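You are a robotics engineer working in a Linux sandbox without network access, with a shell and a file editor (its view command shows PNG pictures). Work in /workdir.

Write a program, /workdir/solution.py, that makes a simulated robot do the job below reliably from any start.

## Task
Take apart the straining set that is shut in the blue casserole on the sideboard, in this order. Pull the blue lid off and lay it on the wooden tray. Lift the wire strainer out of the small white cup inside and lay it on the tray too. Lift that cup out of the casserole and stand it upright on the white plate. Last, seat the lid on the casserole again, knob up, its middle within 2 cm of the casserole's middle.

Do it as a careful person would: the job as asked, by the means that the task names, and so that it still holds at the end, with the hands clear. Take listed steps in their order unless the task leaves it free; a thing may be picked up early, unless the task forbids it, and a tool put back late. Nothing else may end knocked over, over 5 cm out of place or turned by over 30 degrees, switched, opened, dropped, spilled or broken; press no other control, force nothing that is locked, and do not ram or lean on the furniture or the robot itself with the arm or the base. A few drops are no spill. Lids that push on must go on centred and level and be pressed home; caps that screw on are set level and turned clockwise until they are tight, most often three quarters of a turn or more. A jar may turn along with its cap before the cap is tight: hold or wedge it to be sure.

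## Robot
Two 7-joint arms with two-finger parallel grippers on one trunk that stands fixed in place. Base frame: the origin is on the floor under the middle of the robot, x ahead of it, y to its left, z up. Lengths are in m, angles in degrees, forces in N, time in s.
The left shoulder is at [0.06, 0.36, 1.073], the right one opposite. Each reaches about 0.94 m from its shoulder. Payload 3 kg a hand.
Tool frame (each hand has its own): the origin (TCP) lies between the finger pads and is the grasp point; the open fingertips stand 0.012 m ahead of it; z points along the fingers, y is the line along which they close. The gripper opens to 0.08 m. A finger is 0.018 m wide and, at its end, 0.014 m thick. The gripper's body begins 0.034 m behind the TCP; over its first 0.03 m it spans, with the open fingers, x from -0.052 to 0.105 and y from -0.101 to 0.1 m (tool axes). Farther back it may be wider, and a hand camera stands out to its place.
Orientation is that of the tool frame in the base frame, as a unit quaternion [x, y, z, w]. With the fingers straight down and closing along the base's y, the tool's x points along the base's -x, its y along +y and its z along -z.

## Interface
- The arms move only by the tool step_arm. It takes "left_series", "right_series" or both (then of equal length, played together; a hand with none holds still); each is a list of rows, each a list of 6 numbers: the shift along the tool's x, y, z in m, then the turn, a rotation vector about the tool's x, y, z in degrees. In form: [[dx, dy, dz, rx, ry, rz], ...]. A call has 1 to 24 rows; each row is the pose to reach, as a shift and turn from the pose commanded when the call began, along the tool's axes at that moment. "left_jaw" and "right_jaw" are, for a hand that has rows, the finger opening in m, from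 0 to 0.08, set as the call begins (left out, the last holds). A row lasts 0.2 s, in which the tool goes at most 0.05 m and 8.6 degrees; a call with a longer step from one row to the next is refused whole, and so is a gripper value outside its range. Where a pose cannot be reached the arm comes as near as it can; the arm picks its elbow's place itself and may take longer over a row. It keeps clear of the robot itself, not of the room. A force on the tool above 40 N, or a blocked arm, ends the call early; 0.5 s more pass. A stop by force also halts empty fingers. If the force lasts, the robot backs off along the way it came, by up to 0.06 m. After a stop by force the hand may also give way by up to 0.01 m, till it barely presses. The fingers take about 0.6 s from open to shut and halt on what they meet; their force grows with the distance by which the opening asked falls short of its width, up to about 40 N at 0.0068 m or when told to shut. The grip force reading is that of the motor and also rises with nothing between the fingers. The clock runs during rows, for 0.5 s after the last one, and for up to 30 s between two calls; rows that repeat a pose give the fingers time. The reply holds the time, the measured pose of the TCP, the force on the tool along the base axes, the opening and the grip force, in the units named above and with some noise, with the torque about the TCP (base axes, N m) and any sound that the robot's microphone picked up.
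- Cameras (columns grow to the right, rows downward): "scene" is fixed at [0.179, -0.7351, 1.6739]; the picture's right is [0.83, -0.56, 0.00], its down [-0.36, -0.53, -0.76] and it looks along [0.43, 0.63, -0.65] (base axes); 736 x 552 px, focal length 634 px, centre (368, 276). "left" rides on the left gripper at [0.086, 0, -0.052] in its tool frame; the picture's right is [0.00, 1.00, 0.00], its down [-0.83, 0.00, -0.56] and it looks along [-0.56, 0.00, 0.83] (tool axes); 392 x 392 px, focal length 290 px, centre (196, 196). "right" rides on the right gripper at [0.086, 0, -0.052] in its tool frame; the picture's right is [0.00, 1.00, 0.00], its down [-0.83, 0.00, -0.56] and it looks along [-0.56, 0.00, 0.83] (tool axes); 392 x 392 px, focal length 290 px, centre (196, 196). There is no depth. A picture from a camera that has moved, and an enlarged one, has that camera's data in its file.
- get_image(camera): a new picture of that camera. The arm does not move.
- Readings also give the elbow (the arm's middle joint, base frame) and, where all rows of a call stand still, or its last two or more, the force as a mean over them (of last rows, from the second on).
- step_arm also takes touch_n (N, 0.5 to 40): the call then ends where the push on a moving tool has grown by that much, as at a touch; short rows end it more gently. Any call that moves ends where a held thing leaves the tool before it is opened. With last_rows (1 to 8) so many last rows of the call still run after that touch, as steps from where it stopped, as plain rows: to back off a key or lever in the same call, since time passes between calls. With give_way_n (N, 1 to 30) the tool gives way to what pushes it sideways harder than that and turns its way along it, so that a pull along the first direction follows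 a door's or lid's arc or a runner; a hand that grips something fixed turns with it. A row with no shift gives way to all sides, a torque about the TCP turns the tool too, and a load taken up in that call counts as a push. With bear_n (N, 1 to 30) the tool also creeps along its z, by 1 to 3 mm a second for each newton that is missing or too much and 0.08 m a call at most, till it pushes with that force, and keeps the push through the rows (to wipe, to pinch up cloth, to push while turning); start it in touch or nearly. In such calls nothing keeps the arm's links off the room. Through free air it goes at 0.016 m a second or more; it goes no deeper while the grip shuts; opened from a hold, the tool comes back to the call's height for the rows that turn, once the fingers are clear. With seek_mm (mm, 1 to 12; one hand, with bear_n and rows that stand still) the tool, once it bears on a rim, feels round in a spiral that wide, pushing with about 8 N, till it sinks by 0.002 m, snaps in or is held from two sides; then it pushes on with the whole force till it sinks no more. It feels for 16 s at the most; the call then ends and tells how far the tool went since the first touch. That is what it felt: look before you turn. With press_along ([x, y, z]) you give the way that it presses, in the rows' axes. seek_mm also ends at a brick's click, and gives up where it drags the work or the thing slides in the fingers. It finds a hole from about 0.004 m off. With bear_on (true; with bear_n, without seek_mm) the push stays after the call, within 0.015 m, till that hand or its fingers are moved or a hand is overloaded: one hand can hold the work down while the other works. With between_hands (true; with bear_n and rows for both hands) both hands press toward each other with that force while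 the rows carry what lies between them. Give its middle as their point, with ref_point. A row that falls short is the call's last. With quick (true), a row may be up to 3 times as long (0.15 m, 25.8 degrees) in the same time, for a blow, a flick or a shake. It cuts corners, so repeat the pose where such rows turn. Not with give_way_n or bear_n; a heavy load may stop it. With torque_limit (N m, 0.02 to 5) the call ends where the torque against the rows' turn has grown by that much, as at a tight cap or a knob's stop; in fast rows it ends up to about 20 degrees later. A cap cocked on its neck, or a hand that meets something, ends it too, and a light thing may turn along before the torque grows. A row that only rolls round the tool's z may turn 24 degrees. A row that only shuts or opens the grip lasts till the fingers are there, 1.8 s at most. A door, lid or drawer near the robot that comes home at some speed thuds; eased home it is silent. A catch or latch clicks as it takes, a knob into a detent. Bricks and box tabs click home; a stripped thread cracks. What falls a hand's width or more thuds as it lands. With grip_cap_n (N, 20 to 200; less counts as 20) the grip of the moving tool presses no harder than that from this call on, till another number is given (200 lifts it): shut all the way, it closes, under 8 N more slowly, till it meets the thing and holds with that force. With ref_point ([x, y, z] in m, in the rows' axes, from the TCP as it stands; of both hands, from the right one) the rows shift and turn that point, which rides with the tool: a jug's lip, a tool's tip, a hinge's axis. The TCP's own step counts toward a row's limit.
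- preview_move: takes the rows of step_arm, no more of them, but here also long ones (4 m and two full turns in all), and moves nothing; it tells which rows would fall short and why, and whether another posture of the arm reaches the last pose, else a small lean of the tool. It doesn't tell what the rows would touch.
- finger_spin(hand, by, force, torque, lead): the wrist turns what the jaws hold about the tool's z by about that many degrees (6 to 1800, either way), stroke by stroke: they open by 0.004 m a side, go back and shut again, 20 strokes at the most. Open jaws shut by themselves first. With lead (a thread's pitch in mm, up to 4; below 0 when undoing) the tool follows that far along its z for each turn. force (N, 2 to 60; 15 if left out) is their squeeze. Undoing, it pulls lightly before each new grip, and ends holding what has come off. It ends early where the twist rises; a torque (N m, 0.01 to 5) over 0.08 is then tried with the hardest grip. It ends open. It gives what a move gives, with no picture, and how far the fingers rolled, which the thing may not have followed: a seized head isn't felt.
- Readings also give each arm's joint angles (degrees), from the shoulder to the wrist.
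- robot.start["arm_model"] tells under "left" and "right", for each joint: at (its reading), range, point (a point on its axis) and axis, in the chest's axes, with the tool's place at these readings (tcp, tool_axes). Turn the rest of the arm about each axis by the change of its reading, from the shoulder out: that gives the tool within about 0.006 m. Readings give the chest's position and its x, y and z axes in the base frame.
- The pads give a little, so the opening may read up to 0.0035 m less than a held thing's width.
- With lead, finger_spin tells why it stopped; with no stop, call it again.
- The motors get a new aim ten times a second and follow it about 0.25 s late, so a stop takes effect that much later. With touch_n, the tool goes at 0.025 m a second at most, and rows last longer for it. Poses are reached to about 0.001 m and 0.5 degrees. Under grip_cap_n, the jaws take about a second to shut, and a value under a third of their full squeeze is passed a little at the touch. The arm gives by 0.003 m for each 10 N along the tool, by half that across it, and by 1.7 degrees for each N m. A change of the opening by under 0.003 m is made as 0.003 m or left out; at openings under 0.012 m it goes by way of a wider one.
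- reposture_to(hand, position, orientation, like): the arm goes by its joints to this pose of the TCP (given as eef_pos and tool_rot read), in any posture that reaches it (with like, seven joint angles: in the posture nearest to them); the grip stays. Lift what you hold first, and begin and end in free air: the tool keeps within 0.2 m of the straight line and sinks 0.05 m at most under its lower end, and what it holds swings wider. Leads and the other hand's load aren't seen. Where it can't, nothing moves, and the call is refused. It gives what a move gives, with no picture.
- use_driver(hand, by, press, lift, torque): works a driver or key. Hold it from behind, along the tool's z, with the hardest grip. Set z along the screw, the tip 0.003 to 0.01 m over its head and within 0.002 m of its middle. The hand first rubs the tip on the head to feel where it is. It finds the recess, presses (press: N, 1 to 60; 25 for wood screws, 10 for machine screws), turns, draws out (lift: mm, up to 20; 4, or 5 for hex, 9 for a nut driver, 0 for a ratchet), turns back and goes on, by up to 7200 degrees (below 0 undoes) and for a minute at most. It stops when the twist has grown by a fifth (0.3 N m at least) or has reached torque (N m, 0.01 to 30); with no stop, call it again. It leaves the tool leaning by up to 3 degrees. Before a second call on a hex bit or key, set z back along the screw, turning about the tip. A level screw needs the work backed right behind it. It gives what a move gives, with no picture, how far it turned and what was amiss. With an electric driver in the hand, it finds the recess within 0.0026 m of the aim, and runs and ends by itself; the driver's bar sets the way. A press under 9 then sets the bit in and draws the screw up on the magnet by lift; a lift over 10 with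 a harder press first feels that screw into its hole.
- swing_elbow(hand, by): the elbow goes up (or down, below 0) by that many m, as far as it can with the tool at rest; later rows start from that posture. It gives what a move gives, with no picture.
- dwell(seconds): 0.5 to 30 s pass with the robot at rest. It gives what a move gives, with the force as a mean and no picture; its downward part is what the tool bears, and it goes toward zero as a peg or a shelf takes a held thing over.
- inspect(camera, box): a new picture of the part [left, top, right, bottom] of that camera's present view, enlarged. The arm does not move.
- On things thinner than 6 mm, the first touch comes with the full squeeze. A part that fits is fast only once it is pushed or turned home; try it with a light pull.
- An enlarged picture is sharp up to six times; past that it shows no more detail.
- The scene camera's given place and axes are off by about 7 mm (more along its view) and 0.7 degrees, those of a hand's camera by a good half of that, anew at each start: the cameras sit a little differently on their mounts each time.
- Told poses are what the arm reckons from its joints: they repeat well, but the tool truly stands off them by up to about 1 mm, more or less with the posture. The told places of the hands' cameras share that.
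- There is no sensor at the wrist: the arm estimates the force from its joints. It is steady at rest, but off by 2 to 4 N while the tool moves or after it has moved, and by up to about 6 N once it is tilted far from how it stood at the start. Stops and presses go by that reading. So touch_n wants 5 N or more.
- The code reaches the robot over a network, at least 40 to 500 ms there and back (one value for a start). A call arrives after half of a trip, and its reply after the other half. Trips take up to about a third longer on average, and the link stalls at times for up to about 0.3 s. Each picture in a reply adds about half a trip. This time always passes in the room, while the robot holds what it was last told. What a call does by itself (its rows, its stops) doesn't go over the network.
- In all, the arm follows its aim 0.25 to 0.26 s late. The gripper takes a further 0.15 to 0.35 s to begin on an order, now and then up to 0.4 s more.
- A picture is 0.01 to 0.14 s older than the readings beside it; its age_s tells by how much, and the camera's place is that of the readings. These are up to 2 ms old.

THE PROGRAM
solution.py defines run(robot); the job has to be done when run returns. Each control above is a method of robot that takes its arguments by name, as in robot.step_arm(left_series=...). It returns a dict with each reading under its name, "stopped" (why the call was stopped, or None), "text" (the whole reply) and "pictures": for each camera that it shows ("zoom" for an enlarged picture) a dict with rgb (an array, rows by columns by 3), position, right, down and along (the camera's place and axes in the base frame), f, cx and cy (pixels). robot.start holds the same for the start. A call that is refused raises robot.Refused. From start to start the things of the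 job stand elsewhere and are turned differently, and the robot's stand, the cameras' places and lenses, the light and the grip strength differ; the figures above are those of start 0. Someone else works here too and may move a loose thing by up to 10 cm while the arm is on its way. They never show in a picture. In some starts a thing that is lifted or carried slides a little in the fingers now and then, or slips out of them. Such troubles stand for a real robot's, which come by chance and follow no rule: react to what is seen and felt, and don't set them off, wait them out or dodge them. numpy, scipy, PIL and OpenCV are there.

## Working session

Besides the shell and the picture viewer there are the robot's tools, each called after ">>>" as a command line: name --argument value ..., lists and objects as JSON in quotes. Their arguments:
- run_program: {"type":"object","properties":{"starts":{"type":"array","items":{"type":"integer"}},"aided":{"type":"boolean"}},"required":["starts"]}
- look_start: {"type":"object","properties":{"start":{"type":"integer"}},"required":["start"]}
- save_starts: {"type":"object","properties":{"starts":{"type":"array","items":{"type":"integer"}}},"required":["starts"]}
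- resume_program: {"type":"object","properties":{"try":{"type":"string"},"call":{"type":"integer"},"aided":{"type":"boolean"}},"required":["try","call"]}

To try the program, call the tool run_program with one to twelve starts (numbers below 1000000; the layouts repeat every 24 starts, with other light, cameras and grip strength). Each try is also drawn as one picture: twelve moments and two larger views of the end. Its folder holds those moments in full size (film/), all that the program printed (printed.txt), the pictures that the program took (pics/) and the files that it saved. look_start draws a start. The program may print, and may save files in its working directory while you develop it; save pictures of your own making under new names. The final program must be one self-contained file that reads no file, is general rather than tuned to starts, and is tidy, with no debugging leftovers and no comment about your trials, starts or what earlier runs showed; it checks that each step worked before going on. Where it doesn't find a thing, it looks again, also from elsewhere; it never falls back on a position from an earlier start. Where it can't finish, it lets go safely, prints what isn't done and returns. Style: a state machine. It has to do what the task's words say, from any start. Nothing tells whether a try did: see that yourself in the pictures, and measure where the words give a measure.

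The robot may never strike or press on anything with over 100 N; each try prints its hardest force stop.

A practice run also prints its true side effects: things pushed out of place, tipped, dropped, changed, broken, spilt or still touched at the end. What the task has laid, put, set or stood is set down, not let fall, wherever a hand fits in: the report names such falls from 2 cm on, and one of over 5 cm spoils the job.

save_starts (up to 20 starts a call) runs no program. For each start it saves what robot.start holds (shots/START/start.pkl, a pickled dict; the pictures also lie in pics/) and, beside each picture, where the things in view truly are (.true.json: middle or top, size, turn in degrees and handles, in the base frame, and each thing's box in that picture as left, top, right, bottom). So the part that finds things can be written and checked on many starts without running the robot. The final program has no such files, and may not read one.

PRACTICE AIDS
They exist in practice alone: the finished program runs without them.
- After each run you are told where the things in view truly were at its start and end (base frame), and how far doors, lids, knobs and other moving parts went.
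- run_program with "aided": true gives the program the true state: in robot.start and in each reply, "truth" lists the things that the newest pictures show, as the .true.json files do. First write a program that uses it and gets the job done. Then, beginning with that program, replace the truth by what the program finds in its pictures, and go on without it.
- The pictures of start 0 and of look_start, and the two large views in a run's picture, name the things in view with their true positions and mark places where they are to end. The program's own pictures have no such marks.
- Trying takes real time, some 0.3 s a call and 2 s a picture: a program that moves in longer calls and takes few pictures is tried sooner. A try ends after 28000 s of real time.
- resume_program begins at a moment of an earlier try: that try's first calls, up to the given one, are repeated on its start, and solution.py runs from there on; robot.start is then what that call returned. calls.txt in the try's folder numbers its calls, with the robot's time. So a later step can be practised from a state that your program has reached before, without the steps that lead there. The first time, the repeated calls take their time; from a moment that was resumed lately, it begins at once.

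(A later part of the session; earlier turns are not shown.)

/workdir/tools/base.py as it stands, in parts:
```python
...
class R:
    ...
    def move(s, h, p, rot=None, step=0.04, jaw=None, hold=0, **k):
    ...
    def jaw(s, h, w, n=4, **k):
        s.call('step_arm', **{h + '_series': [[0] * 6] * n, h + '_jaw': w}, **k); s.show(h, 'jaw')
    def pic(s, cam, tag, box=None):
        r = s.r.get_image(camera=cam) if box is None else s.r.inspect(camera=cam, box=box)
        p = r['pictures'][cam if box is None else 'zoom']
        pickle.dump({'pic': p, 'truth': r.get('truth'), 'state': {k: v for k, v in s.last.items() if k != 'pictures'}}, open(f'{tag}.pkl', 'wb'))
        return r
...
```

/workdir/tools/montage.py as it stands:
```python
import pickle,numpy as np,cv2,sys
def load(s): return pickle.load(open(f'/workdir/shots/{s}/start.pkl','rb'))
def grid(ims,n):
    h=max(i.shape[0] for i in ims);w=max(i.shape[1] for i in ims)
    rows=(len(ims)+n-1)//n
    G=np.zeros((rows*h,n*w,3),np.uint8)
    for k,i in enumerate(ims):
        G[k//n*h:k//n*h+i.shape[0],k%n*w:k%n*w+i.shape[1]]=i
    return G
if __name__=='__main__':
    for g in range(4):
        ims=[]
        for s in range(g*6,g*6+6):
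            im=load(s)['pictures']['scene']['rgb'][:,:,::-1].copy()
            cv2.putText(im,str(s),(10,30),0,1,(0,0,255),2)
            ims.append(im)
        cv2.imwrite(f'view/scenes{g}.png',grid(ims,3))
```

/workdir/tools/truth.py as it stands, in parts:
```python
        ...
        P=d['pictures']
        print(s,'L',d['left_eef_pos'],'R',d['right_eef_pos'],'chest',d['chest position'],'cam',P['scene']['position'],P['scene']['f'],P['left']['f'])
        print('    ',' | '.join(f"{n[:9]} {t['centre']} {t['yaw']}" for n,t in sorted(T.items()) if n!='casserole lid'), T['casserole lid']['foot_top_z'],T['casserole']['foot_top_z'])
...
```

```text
[{'name': 'casserole lid', 'centre': [0.908, -0.297, 0.859], 'size': [0.245, 0.245, 0.06], 'yaw': -81.0, 'tilt': 0, 'foot_top_z': [0.829, 0.889], 'handles': [[0.908, -0.297, 0.883]]}, {'name': 'wooden tray', 'centre': [0.973, -0.249, 0.851], 'size': [0.46, 0.31, 0.062], 'yaw': -138.0, 'tilt': 0, 'foot_top_z': [0.82, 0.882], 'handles': [[1.14, -0.098, 0.876], [0.806, -0.399, 0.876]]}, {'name': 'tea strainer', 'centre': [0.568, 0.089, 0.889], 'size': [0.184, 0.065, 0.047], 'yaw': -45.0, 'tilt': 8, 'foot_top_z': [0.854, 0.925], 'handles': [[0.541, 0.117, 0.875]]}, {'name': 'ramekin', 'centre': [0.571, 0.086, 0.849], 'size': [0.09, 0.088, 0.046], 'yaw': -45.0, 'tilt': 0, 'foot_top_z': [0.826, 0.872]}, {'name': 'white plate', 'centre': [0.384, 0.281, 0.83], 'size': [0.21, 0.21, 0.021], 'yaw': -45.0, 'tilt': 0, 'foot_top_z': [0.82, 0.841]}, {'name': 'casserole', 'centre': [0.603, 0.118, 0.876], 'size': [0.308, 0.243, 0.111], 'yaw': -45.0, 'tilt': 0, 'foot_top_z': [0.82, 0.931], 'handles': [[0.706, 0.016, 0.915], [0.501, 0.221, 0.915]]}]

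start 21: the program ran to its end; ended at 64 s after 37 calls; force stops 0; side effects: none; picture: runs/004_start21/film.png
truly, at the start (base frame, m): casserole lid middle [0.597, 0.054, 0.954], turned -45.0 degrees; wooden tray middle [0.946, -0.258, 0.851], turned 99.0 degrees; white plate middle [0.378, 0.217, 0.83], turned -45.0 degrees; casserole middle [0.597, 0.054, 0.876], turned -45.0 degrees
truly, at the end (base frame, m): casserole lid middle [0.927, -0.18, 0.859], turned -70.0 degrees; wooden tray middle [0.946, -0.258, 0.851], turned 99.0 degrees; white plate middle [0.378, 0.217, 0.83], turned -45.0 degrees; casserole middle [0.597, 0.054, 0.876], turned -45.0 degrees
-0.13, -0.15] w 0.0406 g 32.7 J [11.2, 74.3, 1.4, 34.8, -1.8, 45.7, 0.2] stop stopped in row 10 (right hand): the force on the tool changed by as much as was asked; the commanded pose now lies on the row's line, as far along as the tool got
jaw t 41.8 right [0.926, -0.1794, 0.8809] F [-0.2, 0.8, 0.1] T [-0.17, -0.05, -0.25] w 0.08 g 0.1 J [11.2, 77.4, 1.6, 29.2, -1.5, 48.6, 0.0] stop None
move t 43.0 right [0.9049, -0.1806, 0.9787] F [0.3, 0.9, 0.2] T [0.01, 0.17, -0.08] w 0.08 g 0.0 J [11.0, 55.6, 1.7, 54.5, -1.7, 44.9, 0.7] stop None
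move t 44.7 right [0.8342, -0.199, 1.0548] F [0.8, 1.3, 0.9] T [-0.08, -0.06, -0.23] w 0.08 g 0.1 J [11.2, 57.9, 1.7, 31.4, -1.3, 88.4, 0.5] stop None
move t 47.8 right [0.5187, -0.0062, 1.1009] F [2.0, 1.0, 0.4] T [-0.02, 0.16, -0.11] w 0.08 g 0.0 J [24.3, 4.5, 13.8, 108.5, -1.5, 67.4, 1.2] stop None
move t 50.5 right [0.6167, -0.0076, 1.0525] F [0.6, 1.0, 0.6] T [-0.18, 0.01, -0.31] w 0.08 g 0.1 J [17.6, 21.1, 17.2, 93.7, -6.6, 66.3, -71.4] stop None
move t 54.9 right [0.5418, 0.0892, 1.0522] F [1.2, 0.3, -1.4] T [0.15, 0.12, -0.21] w 0.08 g 0.1 J [39.5, 20.2, 4.1, 94.0, -1.8, 65.7, 76.8] stop None
move t 58.0 right [0.6046, 0.066, 1.0433] F [-0.8, 1.1, 0.3] T [-0.07, -0.2, -0.12] w 0.08 g 0.0 J [35.3, 61.0, 9.0, 24.5, -6.0, 117.9, 7.5] stop None
move t 63.6 right [0.2996, -0.4502, 1.2192] F [0.4, 1.2, 0.5] T [-0.12, 0.01, -0.28] w 0.08 g 0.0 J [5.4, -57.7, -14.7, 141.3, -12.4, 95.2, -3.8] stop None
[{'name': 'casserole lid', 'centre': [0.927, -0.18, 0.859], 'size': [0.245, 0.245, 0.06], 'yaw': -70.0, 'tilt': 0, 'foot_top_z': [0.829, 0.889], 'handles': [[0.927, -0.18, 0.883]]}, {'name': 'wooden tray', 'centre': [0.946, -0.258, 0.851], 'size': [0.46, 0.31, 0.062], 'yaw': 99.0, 'tilt': 0, 'foot_top_z': [0.82, 0.882], 'handles': [[0.98, -0.48, 0.876], [0.911, -0.036, 0.876]]}, {'name': 'tea strainer', 'centre': [0.562, 0.025, 0.889], 'size': [0.184, 0.065, 0.047], 'yaw': -45.0, 'tilt': 8, 'foot_top_z': [0.854, 0.925], 'handles': [[0.535, 0.052, 0.875]]}, {'name': 'ramekin', 'centre': [0.565, 0.022, 0.849], 'size': [0.09, 0.088, 0.046], 'yaw': -45.0, 'tilt': 0, 'foot_top_z': [0.826, 0.872]}, {'name': 'white plate', 'centre': [0.378, 0.217, 0.83], 'size': [0.21, 0.21, 0.021], 'yaw': -45.0, 'tilt': 0, 'foot_top_z': [0.82, 0.841]}, {'name': 'casserole', 'centre': [0.597, 0.054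, 0.876], 'size': [0.308, 0.243, 0.111], 'yaw': -45.0, 'tilt': 0, 'foot_top_z': [0.82, 0.931], 'handles': [[0.699, -0.049, 0.915], [0.494, 0.156, 0.915]]}]
```

```bash
cd /workdir; grep -h -A7 "^jaw.*w 0.04" runs/004_start{0,7,1}/printed.txt | cut -c1-110; ls runs/004_start0/pics | grep png | tr '\n' ' '; python3 - <<'E'
import pickle,cv2,sys
sys.path.insert(0,'tools')
from montage import grid
ims=[]
for s in (0,2,7,21):
    for t in ('k0','k1','i0','i1','i2','i3'):
        ims.append(pickle.load(open(f'runs/004_start{s}/{t}.pkl','rb'))['pic']['rgb'][:,:,::-1])
cv2.imwrite('view/m.png',grid(ims,6))
E
```

```text
jaw t 20.2 right [0.6082, 0.1117, 0.9758] F [4.0, 0.5, 0.0] T [-0.01, 0.38, 0.34] w 0.0405 g 39.6 J [24.9, 27.
move t 21.4 right [0.6083, 0.1126, 0.9757] F [1.2, 1.9, -5.9] T [-0.03, 0.3, 0.22] w 0.0405 g 38.9 J [24.9, 27
move t 22.6 right [0.6104, 0.112, 0.978] F [1.1, 0.1, -13.0] T [-0.05, 0.04, 0.0] w 0.0405 g 38.4 J [24.7, 27.
move t 23.8 right [0.6085, 0.1113, 0.9868] F [1.5, 2.1, -13.9] T [-0.09, 0.09, -0.01] w 0.0405 g 38.4 J [24.5,
move t 24.9 right [0.6088, 0.1123, 0.9866] F [1.0, 0.6, -13.3] T [-0.03, 0.11, -0.09] w 0.0405 g 38.9 J [24.6,
move t 26.1 right [0.6094, 0.1122, 1.0003] F [-0.2, 0.5, -10.7] T [-0.11, 0.07, 0.14] w 0.0405 g 39.1 J [24.2,
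move t 27.2 right [0.6087, 0.1114, 1.0204] F [2.0, 0.5, -12.4] T [-0.14, 0.11, -0.05] w 0.0405 g 39.0 J [23.6,
move t 31.3 right [0.8727, -0.1539, 0.9999] F [-0.3, 0.8, -10.2] T [-0.18, 0.2, 0.03] w 0.0405 g 39.7 J [8.7, 
--
jaw t 18.9 right [0.6734, -0.2198, 0.9759] F [-0.8, 0.0, -1.1] T [-0.17, -0.38, 0.01] w 0.0405 g 30.1 J [-6.6,
move t 20.2 right [0.6723, -0.2202, 0.9759] F [-2.2, 0.0, -6.5] T [-0.19, -0.34, -0.01] w 0.0405 g 30.1 J [-6.
move t 21.5 right [0.6734, -0.2201, 0.9779] F [-0.1, -1.2, -13.0] T [-0.06, -0.18, -0.16] w 0.0405 g 29.7 J [-
move t 22.7 right [0.6731, -0.2195, 0.9869] F [-0.1, 0.1, -12.1] T [-0.22, -0.29, -0.14] w 0.0405 g 29.8 J [-6
move t 24.0 right [0.6729, -0.2208, 0.987] F [-0.1, -0.2, -12.1] T [-0.09, -0.22, -0.12] w 0.0405 g 29.3 J [-6
move t 25.3 right [0.6731, -0.2197, 0.9995] F [0.0, -0.1, -12.6] T [-0.23, -0.24, -0.06] w 0.0405 g 30.1 J [-6
move t 26.6 right [0.673, -0.2201, 1.0206] F [0.0, 0.4, -12.8] T [-0.1, -0.13, -0.06] w 0.0405 g 29.8 J [-6.9,
move t 31.6 right [0.5593, -0.6597, 1.0001] F [0.5, 0.1, -13.6] T [-0.27, -0.23, -0.12] w 0.0403 g 30.0 J [-29
--
jaw t 21.6 right [0.6814, -0.2197, 0.9771] F [1.3, -0.4, -2.0] T [0.17, 0.17, -0.01] w 0.0403 g 35.5 J [-6.1, 
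move t 23.0 right [0.6814, -0.2197, 0.9771] F [1.2, -0.4, -2.0] T [0.14, 0.17, -0.02] w 0.0403 g 34.6 J [-6.1,
move t 24.4 right [0.6802, -0.2203, 0.9773] F [0.5, 0.4, -10.0] T [0.15, 0.13, -0.04] w 0.0403 g 35.7 J [-6.2,
move t 25.7 right [0.6813, -0.2202, 0.986] F [0.6, -1.3, -12.8] T [0.04, 0.03, -0.01] w 0.0403 g 34.8 J [-6.2,
move t 27.1 right [0.6814, -0.2201, 0.9862] F [0.7, -1.3, -12.3] T [0.04, 0.04, -0.01] w 0.0403 g 34.9 J [-6.2
move t 28.4 right [0.6804, -0.2204, 1.0007] F [2.0, -0.6, -13.2] T [0.27, 0.25, -0.11] w 0.0403 g 35.7 J [-6.3
move t 29.8 right [0.681, -0.2196, 1.02] F [-0.8, -1.3, -10.0] T [0.07, -0.17, -0.14] w 0.0403 g 35.7 J [-6.3,
move t 33.8 right [0.6611, -0.6169, 0.9994] F [2.1, -1.3, -12.9] T [0.13, 0.3, -0.06] w 0.0403 g 34.7 J [-25.9
000_left.png 000_right.png 000_scene.png 003_scene.png 005_right.png 008_right.png 010_right.png 014_right.png 023_right.png 032_right.png 035_right.png 037_right.png 040_right.png 042_right.png 045_scene.png 
```

View /workdir/view/m.png

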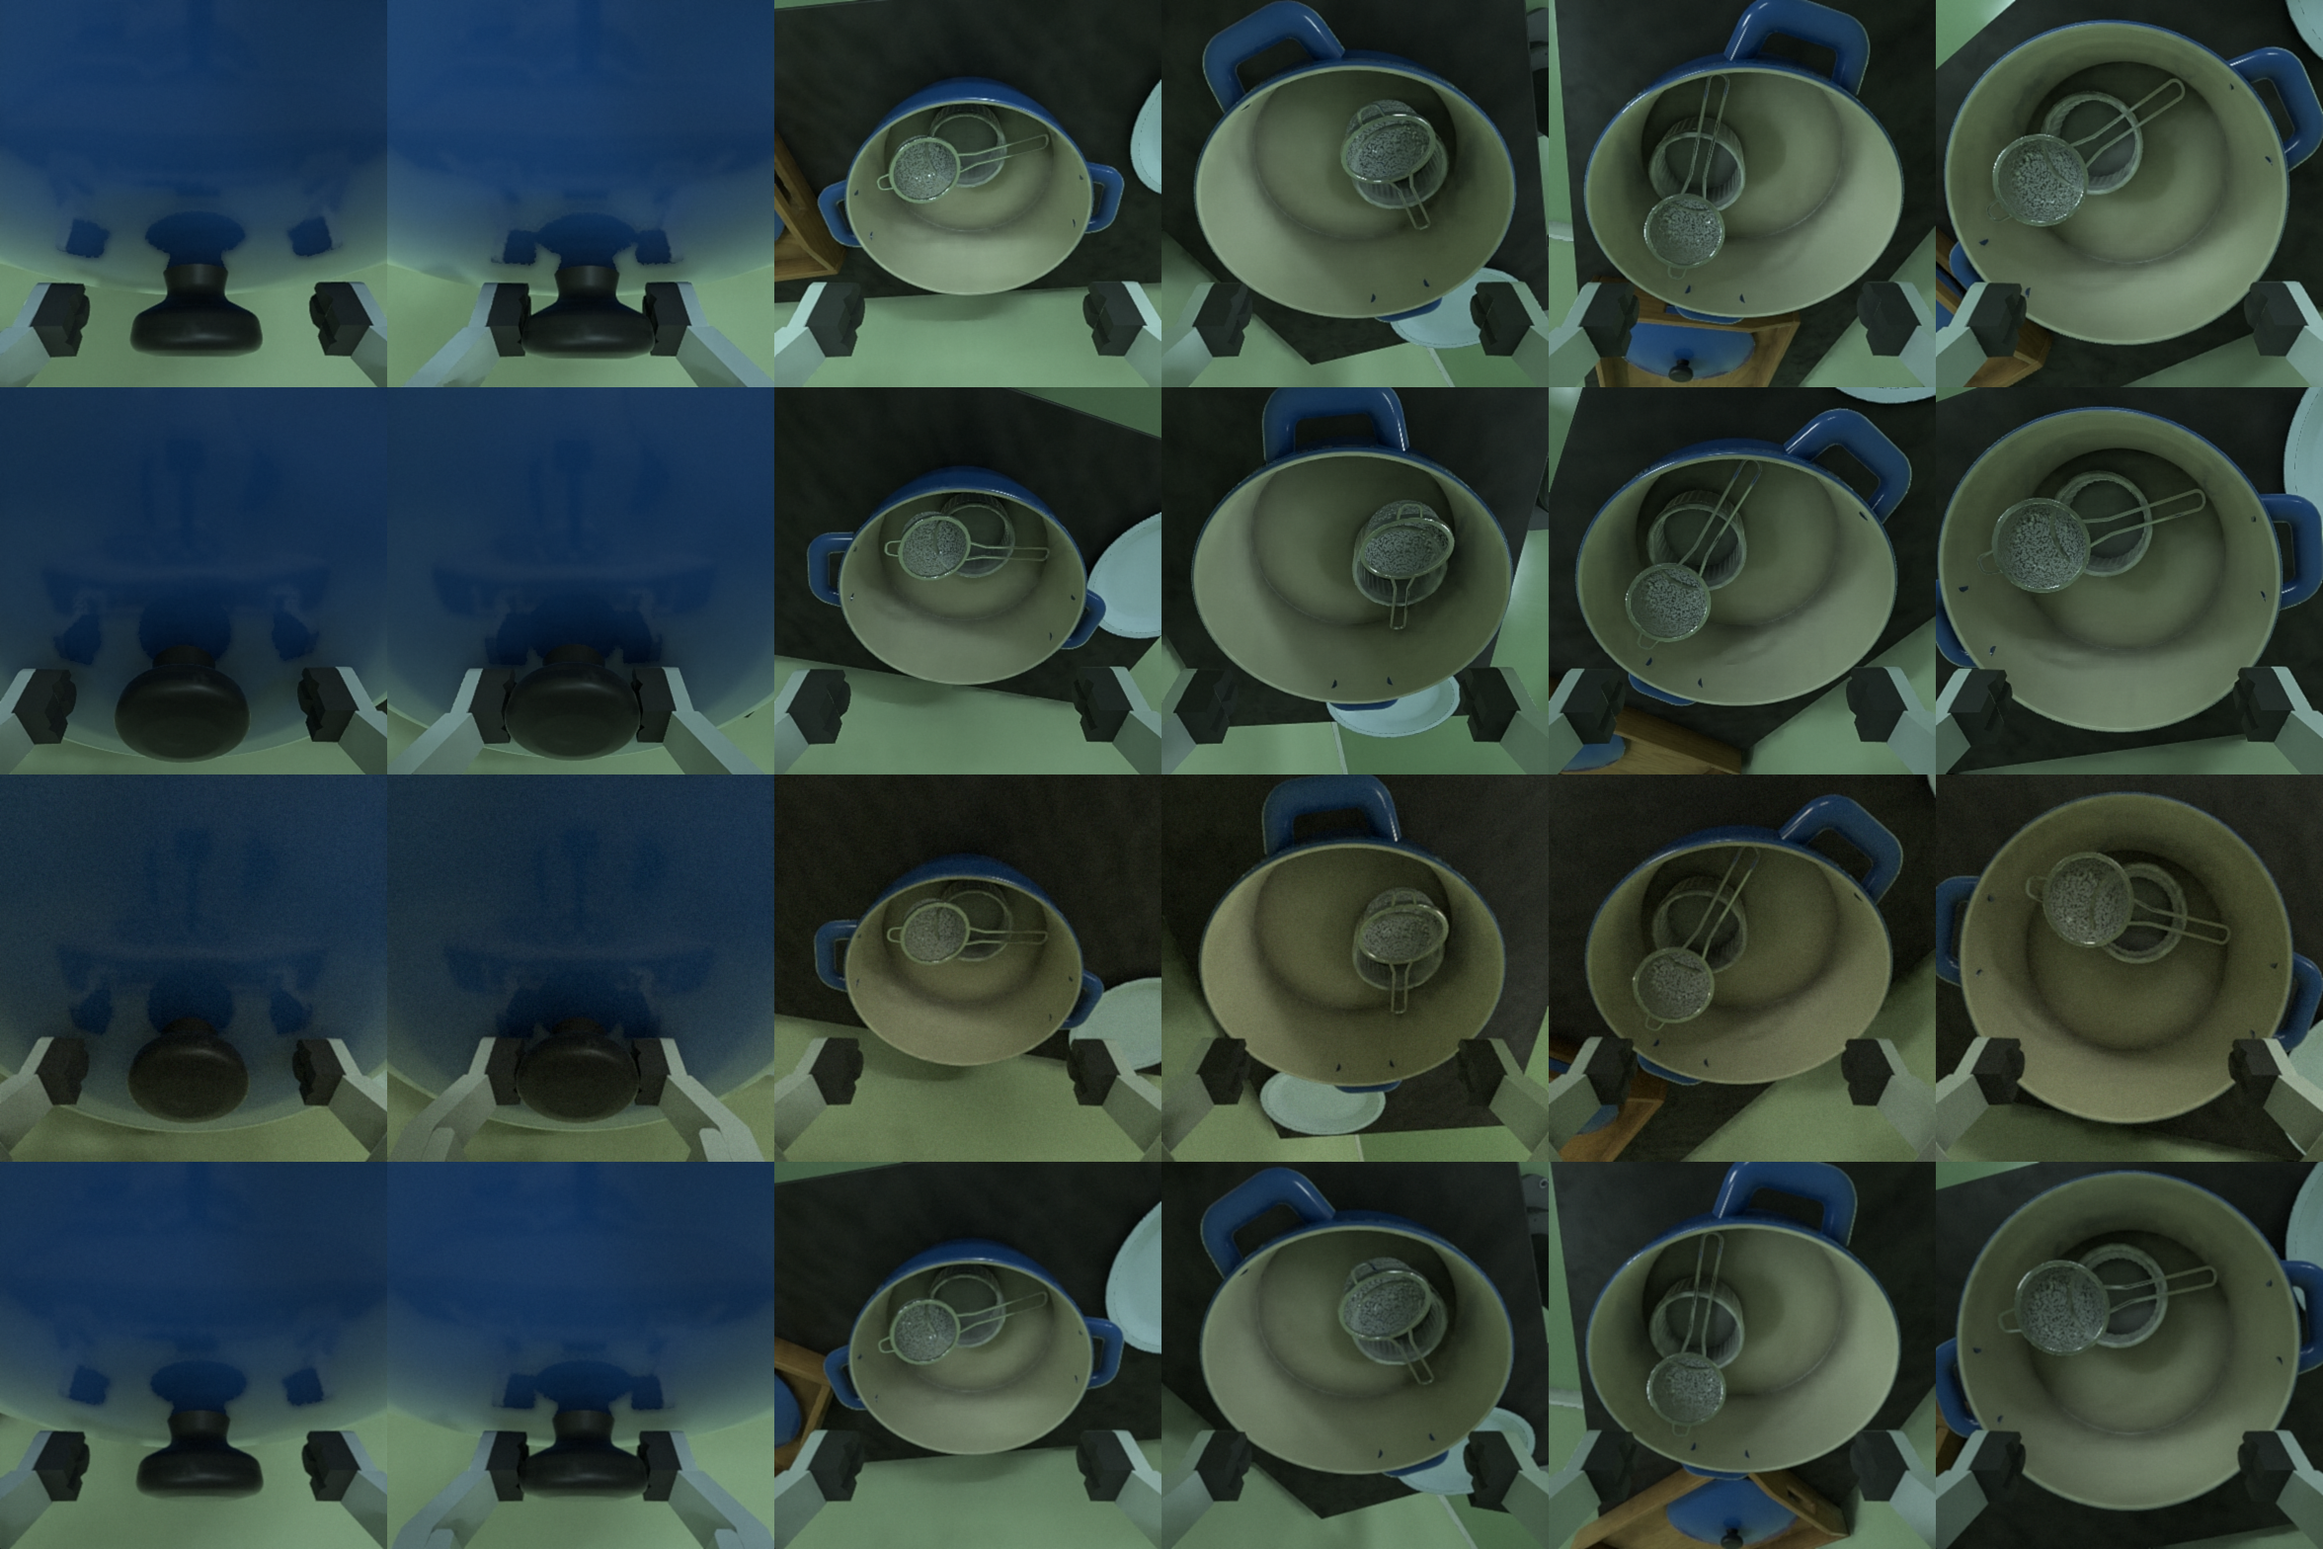

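```bash
cd /workdir; grep -h "stopped in" runs/004_start{0,7,1,5}/printed.txt | cut -c1-100; cat > tools/vis.py <<'E'
import numpy as np, cv2, pickle
from scipy.spatial.transform import Rotation as Rot
from scipy.optimize import least_squares
from scipy.ndimage import map_coordinates

class View:
    def __init__(s, p):
        s.rgb = p['rgb']; s.pos0 = np.array(p['position'], float)
        A = np.array([p['right'], p['down'], p['along']], float)
        u, _, vt = np.linalg.svd(A); s.A0 = u @ vt
        s.f, s.c = p['f'], np.array([p['cx'], p['cy']]) - 0.5
        s.img = cv2.GaussianBlur(np.sqrt(s.rgb.astype(np.float32) / 255), (0, 0), 0.8)
        s.set(np.zeros(6))
    def set(s, k):
        s.pos = s.pos0 + k[:3] @ s.A0; s.A = Rot.from_rotvec(k[3:]).as_matrix().T @ s.A0
    def proj(s, P):
        q = (np.asarray(P) - s.pos) @ s.A.T
        return s.c + s.f * q[..., :2] / q[..., 2:]
    def ray(s, uv):
        uv = np.asarray(uv, float)
        return np.concatenate([(uv - s.c) / s.f, np.ones(uv.shape[:-1] + (1,))], -1) @ s.A
    def hit(s, uv, z):
        d = s.ray(uv); return s.pos + d * ((z - s.pos[2]) / d[..., 2:])
    def flat(s, c, z, half, res=0.0005, u=(1,0,0), v=(0,-1,0)):
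        g = np.arange(-half, half, res) + res / 2
        P = np.array([c[0], c[1], z]) + g[None, :, None] * np.array(u) + g[:, None, None] * np.array(v)
        uv = s.proj(P).astype(np.float32)
        return cv2.remap(s.rgb, uv[..., 0], uv[..., 1], cv2.INTER_CUBIC)

def circle(c, r, n=120):
    a = np.linspace(0, 2 * np.pi, n, endpoint=False)
    e = np.c_[np.cos(a), np.sin(a), 0 * a]
    return np.array(c) + r * e, np.c_[-e[:, 1], e[:, 0], 0 * a]

def edges(v, P, T, k):
    uv = v.proj(P); t = v.proj(P + 1e-4 * T) - uv; t /= np.linalg.norm(t, axis=1, keepdims=True)
    n = np.c_[-t[:, 1], t[:, 0]]
    s = np.arange(-k - 1, k + 1.01, 0.5)
    q = uv[:, None, None] + s[None, :, None, None] * n[:, None, None] + np.array([-1.5, 0, 1.5])[None, None, :, None] * t[:, None, None]
    prof = np.stack([map_coordinates(v.img[..., c], [q[..., 1], q[..., 0]], order=1) for c in range(3)], -1).mean(2)
    g = np.linalg.norm(prof[:, 2:] - prof[:, :-2], axis=-1); s = s[1:-1]
    i = g[:, 1:-1].argmax(1) + 1; r = np.arange(len(i))
    a, b, c = g[r, i - 1], g[r, i], g[r, i + 1]
    off = s[i] + 0.5 * np.clip(0.5 * (a - c) / np.minimum(a - 2 * b + c, -1e-9), -1, 1)
    h, w = v.rgb.shape[:2]
    ok = (uv > k + 2).all(1) & (uv[:, 0] < w - k - 2) & (uv[:, 1] < h - k - 2) & (b > 0.015) & (b >= a) & (b >= c)
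    return uv + off[:, None] * n, n, ok

def load(run, tag):
    d = pickle.load(open(f'/workdir/runs/{run}/{tag}.pkl', 'rb'))
    return View(d['pic']), {t['name']: t for t in d['truth'] or []}, d['state']
E
cat > tools/geo1.py <<'E'
import sys; sys.path.insert(0,'tools')
from vis import *
from montage import grid
K={}
for s in (0,1,2,3,4,5,7,8,9,10,20,21):
    run=f'004_start{s}'
    V=[load(run,t) for t in('i0','i1','i2','i3')]
    T=V[0][1]; V=[v[0] for v in V]
    c=np.array(T['casserole']['centre'])
    x=np.r_[c[:2],0.931,0.119,np.zeros(6)]; x0=x.copy()
    sig=np.r_[.02,.02,.0001,.01,[.004]*3,[.007]*3]
    for k in (8,4,2,2):
        for v in V: v.set(x[4:])
        E=[edges(v,*circle(x[:3],x[3]),k) for v in V]
        def res(x):
            out=[(x-x0)/sig*3]
            P,_=circle(x[:3],x[3])
            for v,(q,n,ok) in zip(V,E):
                v.set(x[4:]); out.append(((v.proj(P)-q)*n).sum(1)[ok])
            return np.concatenate(out)
        r=least_squares(lambda x:np.r_[res(x)[:10],np.sign(res(x)[10:])*np.sqrt(np.log1p((res(x)[10:]/.7)**2))],x,x_scale=sig); x=r.x
    print(s,((x[:2]-c[:2])*1e3).round(1),(x[2:4]*1e3).round(1),(x[4:7]*1e3).round(1),np.degrees(x[7:]).round(2),np.median(abs(res(x)[10:])).round(2))
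    K[s]=x
pickle.dump(K,open('tools/K.pkl','wb'))
E
python3 tools/geo1.py
```

```text
move t 34.8 right [0.8705, -0.1543, 0.8873] F [2.3, 0.2, -11.9] T [-0.08, 0.31, 0.06] w 0.0405 g 39.
move t 36.3 right [0.5602, -0.6608, 0.8871] F [1.2, 0.1, -11.9] T [0.03, -0.18, -0.02] w 0.0403 g 29
move t 38.4 right [0.6613, -0.6166, 0.8819] F [2.4, -2.6, -11.1] T [0.36, 0.13, 0.03] w 0.0403 g 35.
move t 39.5 right [0.9124, -0.2057, 0.8808] F [-1.1, -1.9, -6.4] T [0.37, 0.04, -0.04] w 0.0403 g 31
0 [ 0.5 -0.7] [931.  118.9] [-0.9 -2.1  5.2] [-0.38 -0.11 -0.  ] 0.39
1 [-0.7  0.7] [931. 118.] [ 3.1  1.9 -0.2] [-0.44  0.17 -0.  ] 0.34
2 [-0.9 -0.6] [931. 120.] [ 2.5 -1.9  3.3] [-0.08  0.02  0.09] 0.36
3 [-1.1  1. ] [931.  119.2] [ 2.1 -0.5  4.8] [ 0.   -0.02 -0.34] 0.44
4 [-0.7  0.8] [931.  119.8] [1.4 0.3 5.6] [-0.38 -0.1   0.03] 0.23
5 [0.7 0.4] [931.  121.7] [-0.7 -3.4  1. ] [ 0.04 -0.12  0.05] 0.43
7 [-1.2 -0.8] [931.  117.7] [ 1.8  2.2 -1.4] [-0.2  -0.03 -0.14] 0.44
8 [-1.   1.1] [931.  119.7] [-1.9 -1.6  6.4] [ 0.06 -0.07  0.14] 0.38
9 [-0.2  1.6] [931.  119.7] [ 2.9 -1.8 -1.4] [-0.09  0.31  0.12] 0.33
10 [-0.8  0.1] [931.  117.5] [ 3.7  0.9 -1.1] [0.22 0.09 0.02] 0.39
20 [-0.4  1.8] [931.  122.6] [ 1.1 -9.   5.8] [-0.46  0.04 -0.09] 0.46
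21 [-1.5  0.2] [931.  118.6] [-0.8  1.4  1.6] [-0.3  -0.08 -0.08] 0.45
```

```bash
cd /workdir; cat > tools/geo2.py <<'E'
import sys; sys.path.insert(0,'tools')
from vis import *
from montage import grid
K=pickle.load(open('tools/K.pkl','rb'))
s=4;run=f'004_start{s}'
ims=[]
for t,z in (('i3',.931),('i3',.872),('i2',.872),('i0',.931),('i1',.872),('i0',.872)):
    v,T,_=load(run,t); v.set(K[s][4:]); c=K[s][:2]
    im=v.flat(c,z,.16,.0005)[:,:,::-1].copy(); im=cv2.convertScaleAbs(im,alpha=1.5)
    for r in (.11,.12): 
        for a in range(0,360,30): cv2.ellipse(im,(320,320),(int(r/.0005),)*2,0,a,a+4,(0,0,255),1)
    if z<.9:
        for a in range(0,360,30): cv2.ellipse(im,(320-90,320),(90,90),0,a,a+6,(0,0,255),1)
    ims.append(im)
cv2.imwrite('view/m.png',grid(ims,3))
E
python3 tools/geo2.py
```

```text
(no output)
```

View /workdir/view/m.png

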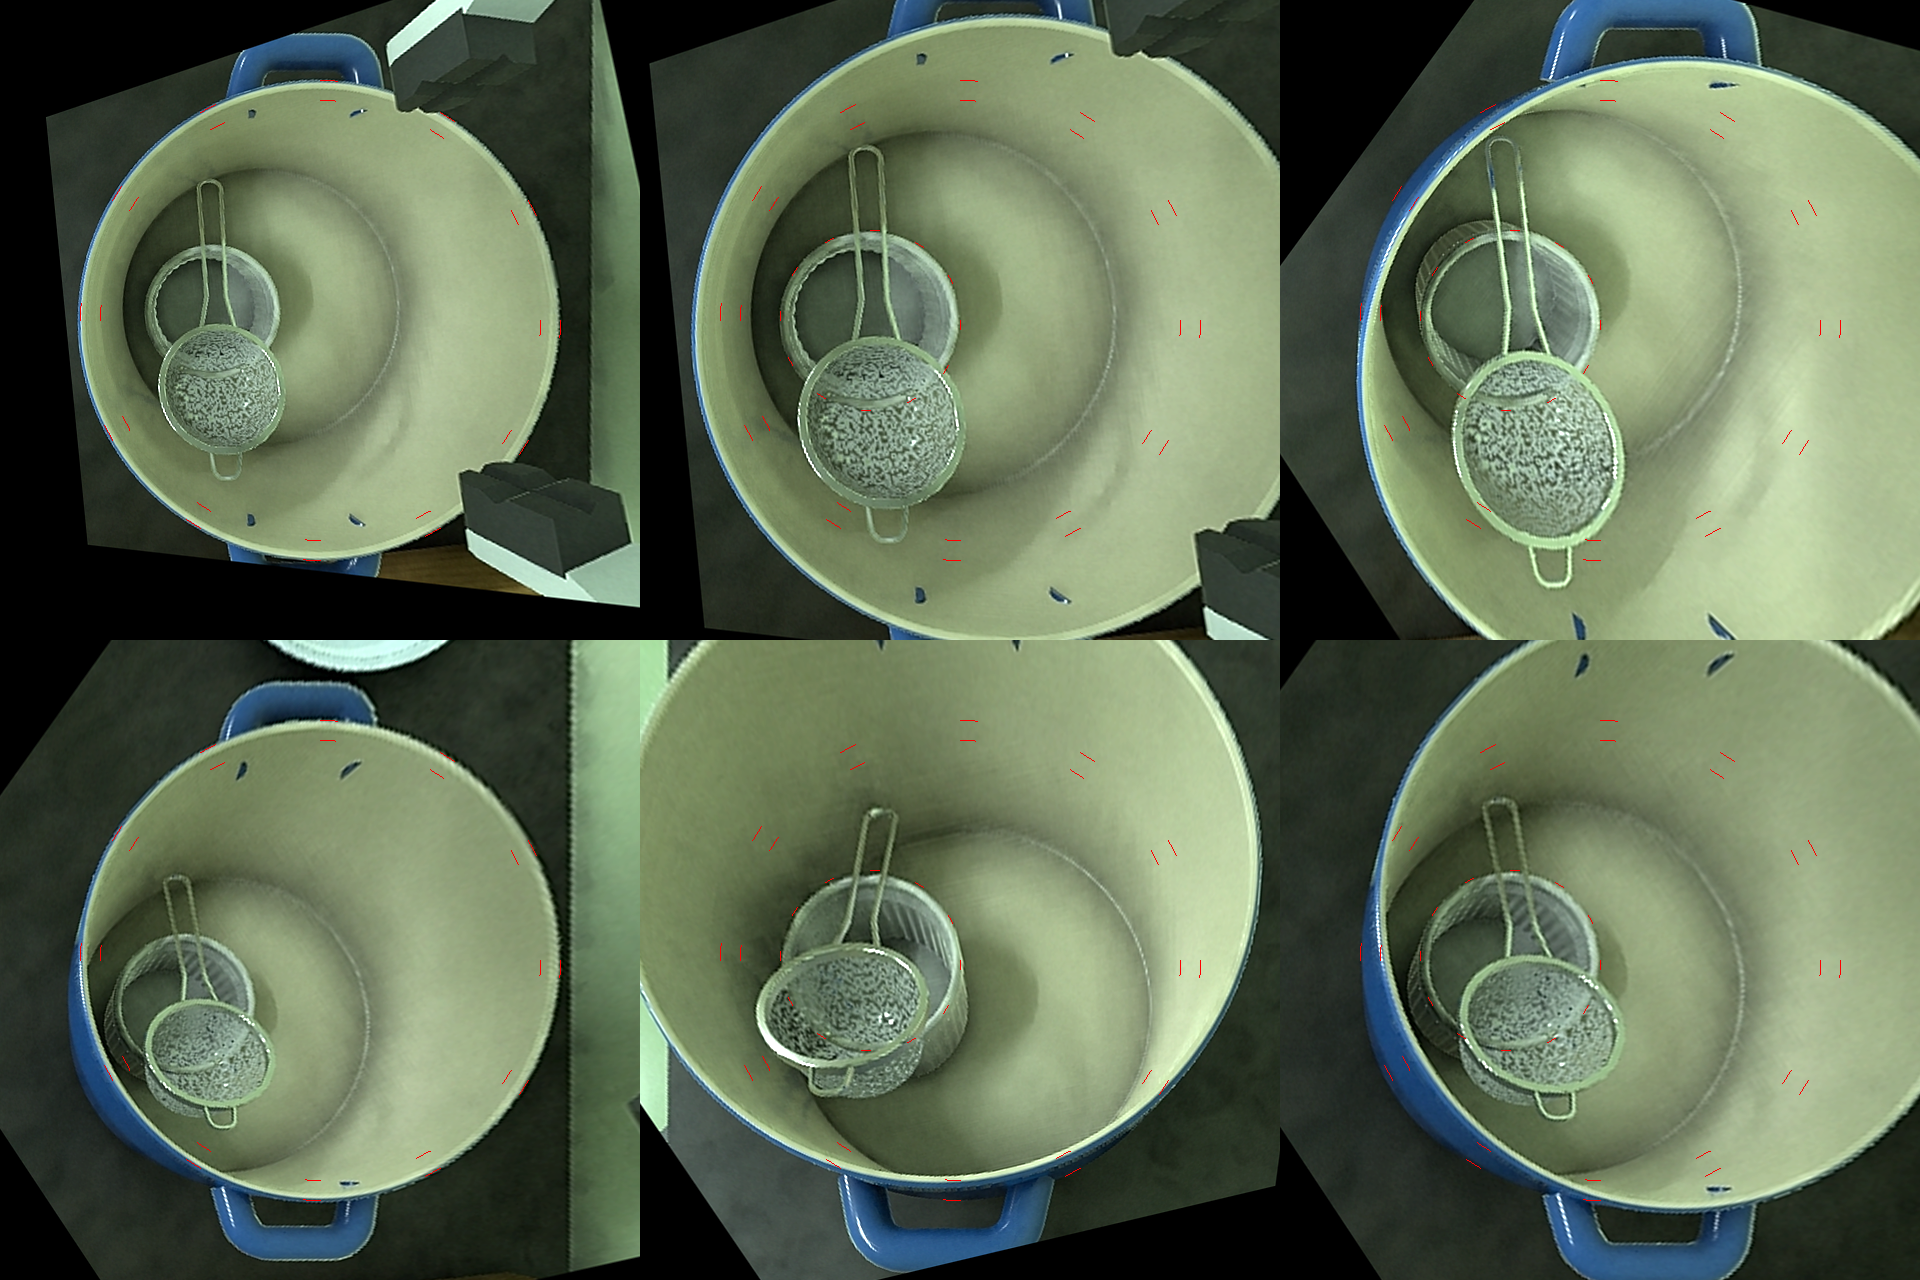

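```bash
cd /workdir; cat >> tools/vis.py <<'E'

def fit(V, model, x0, sig, ks=(6,3,2,2)):
    x = np.array(x0, float); x0 = x.copy(); sig = np.array(sig, float)
    for k in ks:
        E = [edges(v, *model(x), k) for v in V]
        def res(x):
            P, _ = model(x)
            e = np.concatenate([((v.proj(P) - q) * n).sum(1)[ok] for v, (q, n, ok) in zip(V, E)])
            return np.r_[(x - x0) / sig, np.sign(e) * np.sqrt(np.log1p((e / .7) ** 2))]
        r = least_squares(res, x, x_scale=sig); x = r.x
    return x, np.median(abs(r.fun[len(x):]))
E
cat > tools/geo3.py <<'E'
import sys; sys.path.insert(0,'tools')
from vis import *
from montage import grid
K=pickle.load(open('tools/K.pkl','rb'))
ims=[]
for s in (4,9,2,8,3):
    run=f'004_start{s}'
    V=[load(run,t)[0] for t in('i0','i1','i2','i3')]
    for v in V: v.set(K[s][4:])
    c=K[s][:2]
    def ring(x):
        R=Rot.from_euler('ZYX',[np.pi/2,x[3],x[4]]); P,T=circle([0,0,0],x[5],60)
        return x[:3]+R.apply(P),R.apply(T)
    x,e=fit(V,ring,[c[0]-.045,c[1]-.043,.908,.4,0,.0325],[.01,.01,.01,.2,.2,.003])
    print(s,((x[:2]-c)*1e3).round(1),x[2].round(4),np.degrees(x[3:5]).round(1),x[5].round(4),e)
    if s in(4,9):
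        R=Rot.from_euler('ZYX',[np.pi/2,x[3],x[4]]).as_matrix()
        o=x[:3]+R[:,0]*.05
        for v in V[1:]:
            im=v.flat(o[:2],o[2],.11,.00025,R[:,0],-R[:,1])[260:620,:,::-1].copy(); im=cv2.convertScaleAbs(im,alpha=1.5)
            for k in range(-5,17): cv2.line(im,(240+40*k,175),(240+40*k,185),(0,0,255),1)
            for k in range(-4,5): cv2.line(im,(235,180+40*k),(245,180+40*k),(0,0,255),1);cv2.line(im,(555,180+40*k),(565,180+40*k),(0,0,255),1)
            ims.append(im)
    y,e=fit(V,lambda x:circle([x[0],x[1],x[2]],x[3]),[c[0],c[1],.828,.102],[.002,.002,.01,.01],(10,5,3,2)); print('   floor',(y[:2]-c).round(4),y[2:].round(4),e)
    y,e=fit(V,lambda x:circle([x[0],x[1],x[2]],x[3]),[c[0]-.045,c[1],.872,.044],[.002,.002,.01,.01],(3,2,2)); print('   cup',(y[:2]-c).round(4),y[2:].round(4),e)
    V=[load(run,t)[0] for t in('l0','l1','l2')]
    for v in V: v.set(K[s][4:])
    y,e=fit(V,lambda x:circle([x[0],x[1],x[2]],x[3]),[c[0],c[1],.935,.1225],[.002,.002,.01,.01]); print('   lid',(y[:2]-c).round(4),y[2:].round(4),e)
    y,e=fit(V,lambda x:circle([x[0],x[1],x[2]],x[3]),[c[0],c[1],.978,.021],[.002,.002,.01,.01]); print('   knob',(y[:2]-c).round(4),y[2:].round(4),e)
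cv2.imwrite('view/m.png',grid(ims,2))
E
python3 tools/geo3.py
```

```text
4 [-46.2 -39.6] 0.9059 [20.6  2.8] 0.0347 0.691780137759282
   floor [-0.0013  0.0002] [0.8254 0.1082] 0.7165398546500485
   cup [-0.045  -0.0005] [0.8702 0.0448] 0.6017213067923581
   lid [ 0.0005 -0.0001] [0.9336 0.1224] 0.2489312983794081
   knob [ 0.0006 -0.0001] [0.9794 0.0197] 0.38254017154143644
9 [-44.9 -39.1] 0.9067 [21.4  0.6] 0.0359 0.4302727483211347
   floor [-0.0002 -0.0004] [0.8211 0.1105] 0.9067982578894556
   cup [-0.0443 -0.0004] [0.8709 0.0446] 0.6361952980866729
   lid [ 0.0004 -0.0009] [0.9339 0.1222] 0.2926798344540358
   knob [ 0.0004 -0.0009] [0.9796 0.0196] 0.3751555896777665
2 [-46.1 -41.6] 0.9082 [18.5  0.3] 0.0335 0.7579212536953481
   floor [ 0.0005 -0.0001] [0.8249 0.1094] 0.727768577238575
   cup [-0.0443 -0.0003] [0.8697 0.0447] 0.73091974635625
   lid [ 0.0007 -0.0003] [0.9328 0.1229] 0.32813283625699013
   knob [0.0005 0.0001] [0.9781 0.0198] 0.40541422721211196
8 [-45.2 -39.8] 0.9055 [20.7  2.8] 0.0349 0.651485334137743
   floor [-0.0016 -0.0002] [0.8274 0.1074] 0.7416758766456428
   cup [-0.0441 -0.0007] [0.8713 0.0441] 0.632425874105593
   lid [ 0.0009 -0.0004] [0.9337 0.1222] 0.42569220155803933
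   knob [ 0.0008 -0.0004] [0.9794 0.0196] 0.5283212056154558
3 [-44.1 -39.3] 0.9064 [21.2  0.2] 0.0359 0.594981673393219
   floor [0.0007 0.0003] [0.8265 0.1085] 0.8505432024494088
   cup [-0.0445  0.0002] [0.8715 0.0436] 0.6867156815778439
   lid [ 0.0006 -0.0003] [0.9322 0.1224] 0.4463144271314508
   knob [ 0.0006 -0.0003] [0.9775 0.0197] 0.3934080784970713
```

View /workdir/view/m.png

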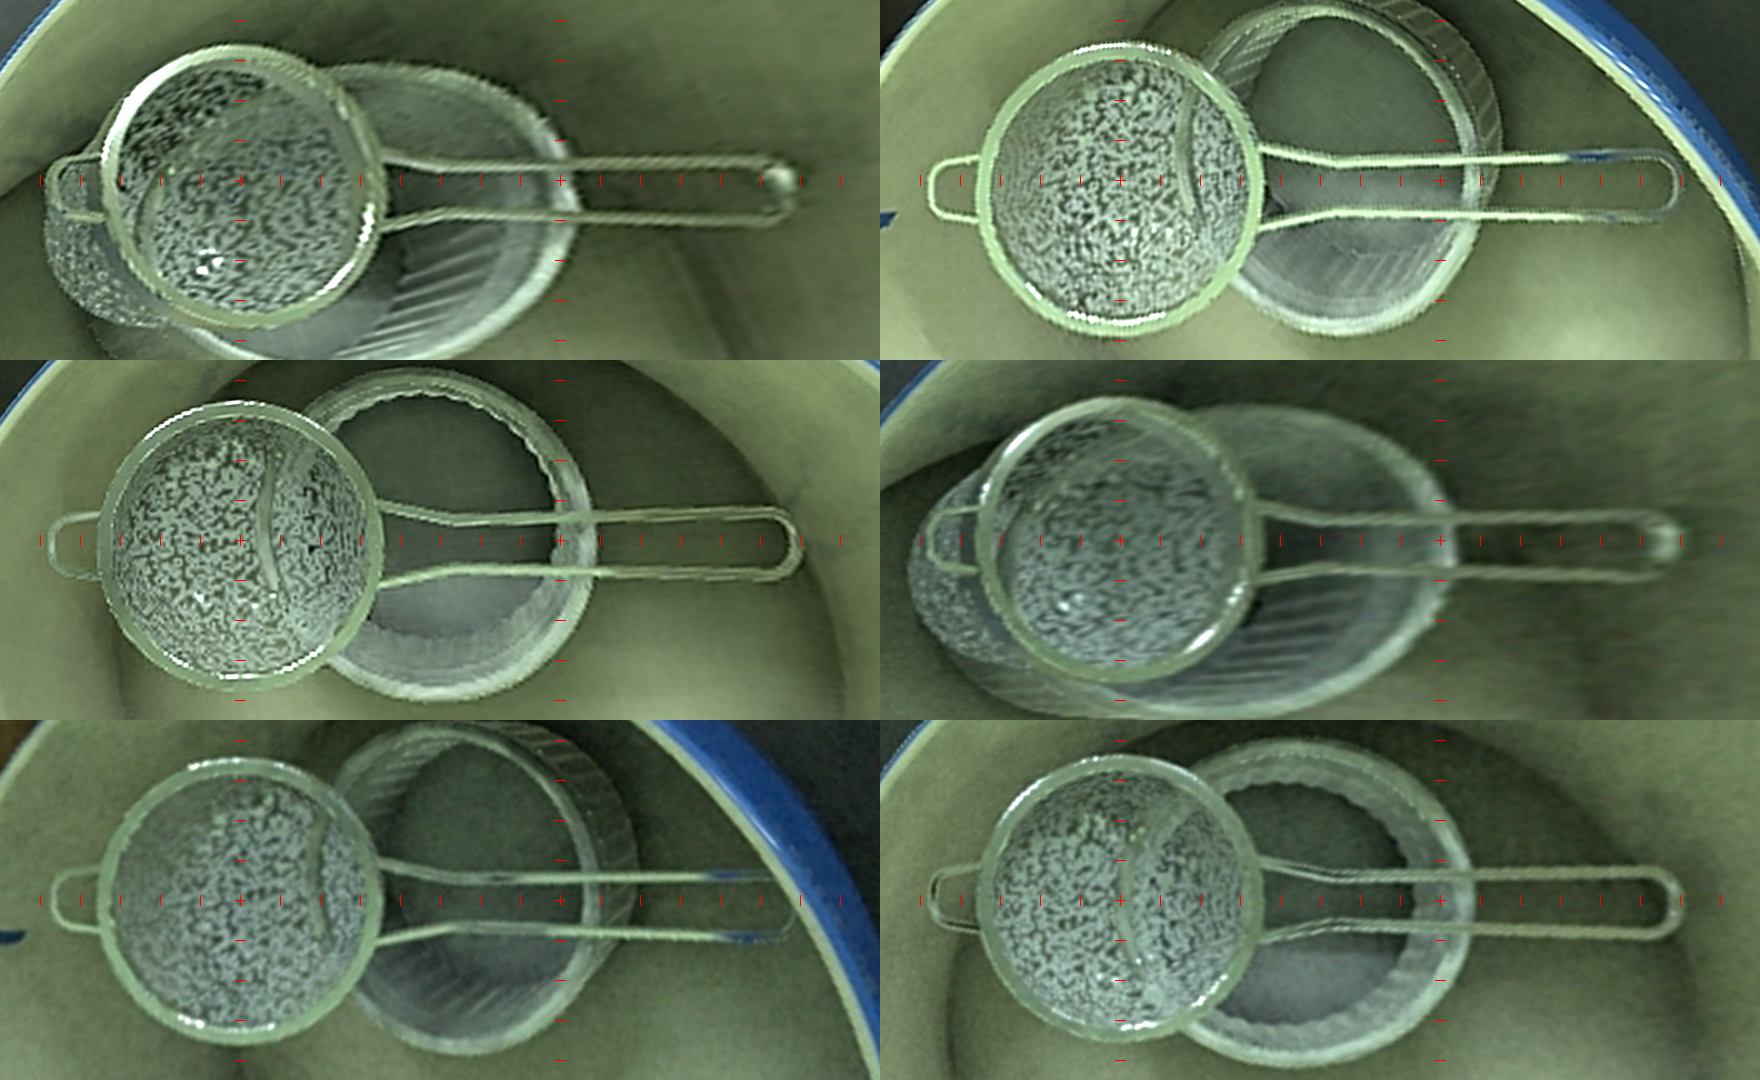

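```bash
cd /workdir; cat tools/base.py > solution.py; cat >> solution.py <<'E'

def run(robot):
    r = R(robot)
    r.show = lambda *a: None
    r.move('left', [0.30, 0.36, 1.25])
    S = robot.start['pictures']['scene']
    cam = np.array(S['position']); A = np.array([S['right'], S['down'], S['along']])
    p = np.array([0.42, -0.25, 1.12])
    d = cam - p; d /= np.linalg.norm(d)
    z = np.array([0, 0, -1.]); z -= d * (z @ d); z /= np.linalg.norm(z)
    def shot(tag):
        q = A @ (p - .06 * z - cam); u = S['cx'] + S['f'] * q[0] / q[2]; v = S['cy'] + S['f'] * q[1] / q[2]
        h = S['f'] * .15 / q[2]
        r.pic('scene', tag, [int(u - h * 4 / 3), int(v - h), int(u + h * 4 / 3), int(v + h)])
    y = d if d[1] > 0 else -d
    r.move('right', p, Rot.from_matrix(np.c_[np.cross(y, z), y, z])); shot('a')
    x = d
    r.move('right', p, Rot.from_matrix(np.c_[x, np.cross(z, x), z])); shot('b')
    r.jaw('right', 0.03); shot('c')
E
```

```text
(no output)
```

>>> run_program --starts '[6]' --aided true

```text
start 6: the program ran to its end; ended at 10 s after 7 calls; force stops 0; side effects: none; picture: runs/005_start6/film.png
truly, at the start (base frame, m): casserole lid middle [0.56, -0.151, 0.954], turned -90.0 degrees; wooden tray middle [0.589, -0.597, 0.851], turned -94.0 degrees; white plate middle [0.705, 0.266, 0.83], turned -93.0 degrees; casserole middle [0.56, -0.151, 0.876], turned -90.0 degrees
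truly, at the end (base frame, m): casserole lid middle [0.56, -0.151, 0.954], turned -90.0 degrees; wooden tray middle [0.589, -0.597, 0.851], turned -94.0 degrees; white plate middle [0.705, 0.266, 0.83], turned -93.0 degrees; casserole middle [0.56, -0.151, 0.876], turned -90.0 degrees
```

```bash
cd /workdir; cat > tools/geo4.py <<'E'
import sys; sys.path.insert(0,'tools')
from vis import *
from montage import grid
ims=[]
for t,ax in (('a',0),('b',1),('c',1)):
    v,T,st=load('005_start6',t)
    p=np.array(st['right_eef_pos']);R=Rot.from_quat(st['right_tool_rot']).as_matrix()
    o=p-.1*R[:,2]
    im=v.flat(o[:2],o[2],.16,.0005,R[:,ax],R[:,2])[:,:,::-1].copy()
    for k in range(-14,15,2):
        for j in range(-24,5,2): cv2.circle(im,(320+20*k,520+20*j),1,(0,0,255) if k and j else (0,255,255),-1)
    ims.append(im)
K=pickle.load(open('tools/K.pkl','rb'))
for s in (4,9,3):
    v,T,_=load(f'004_start{s}','t0'); ims.append(cv2.resize(v.rgb[:,:,::-1],(640,640)))
cv2.imwrite('view/m.png',grid(ims,3))
E
python3 tools/geo4.py
```

```text
(no output)
```

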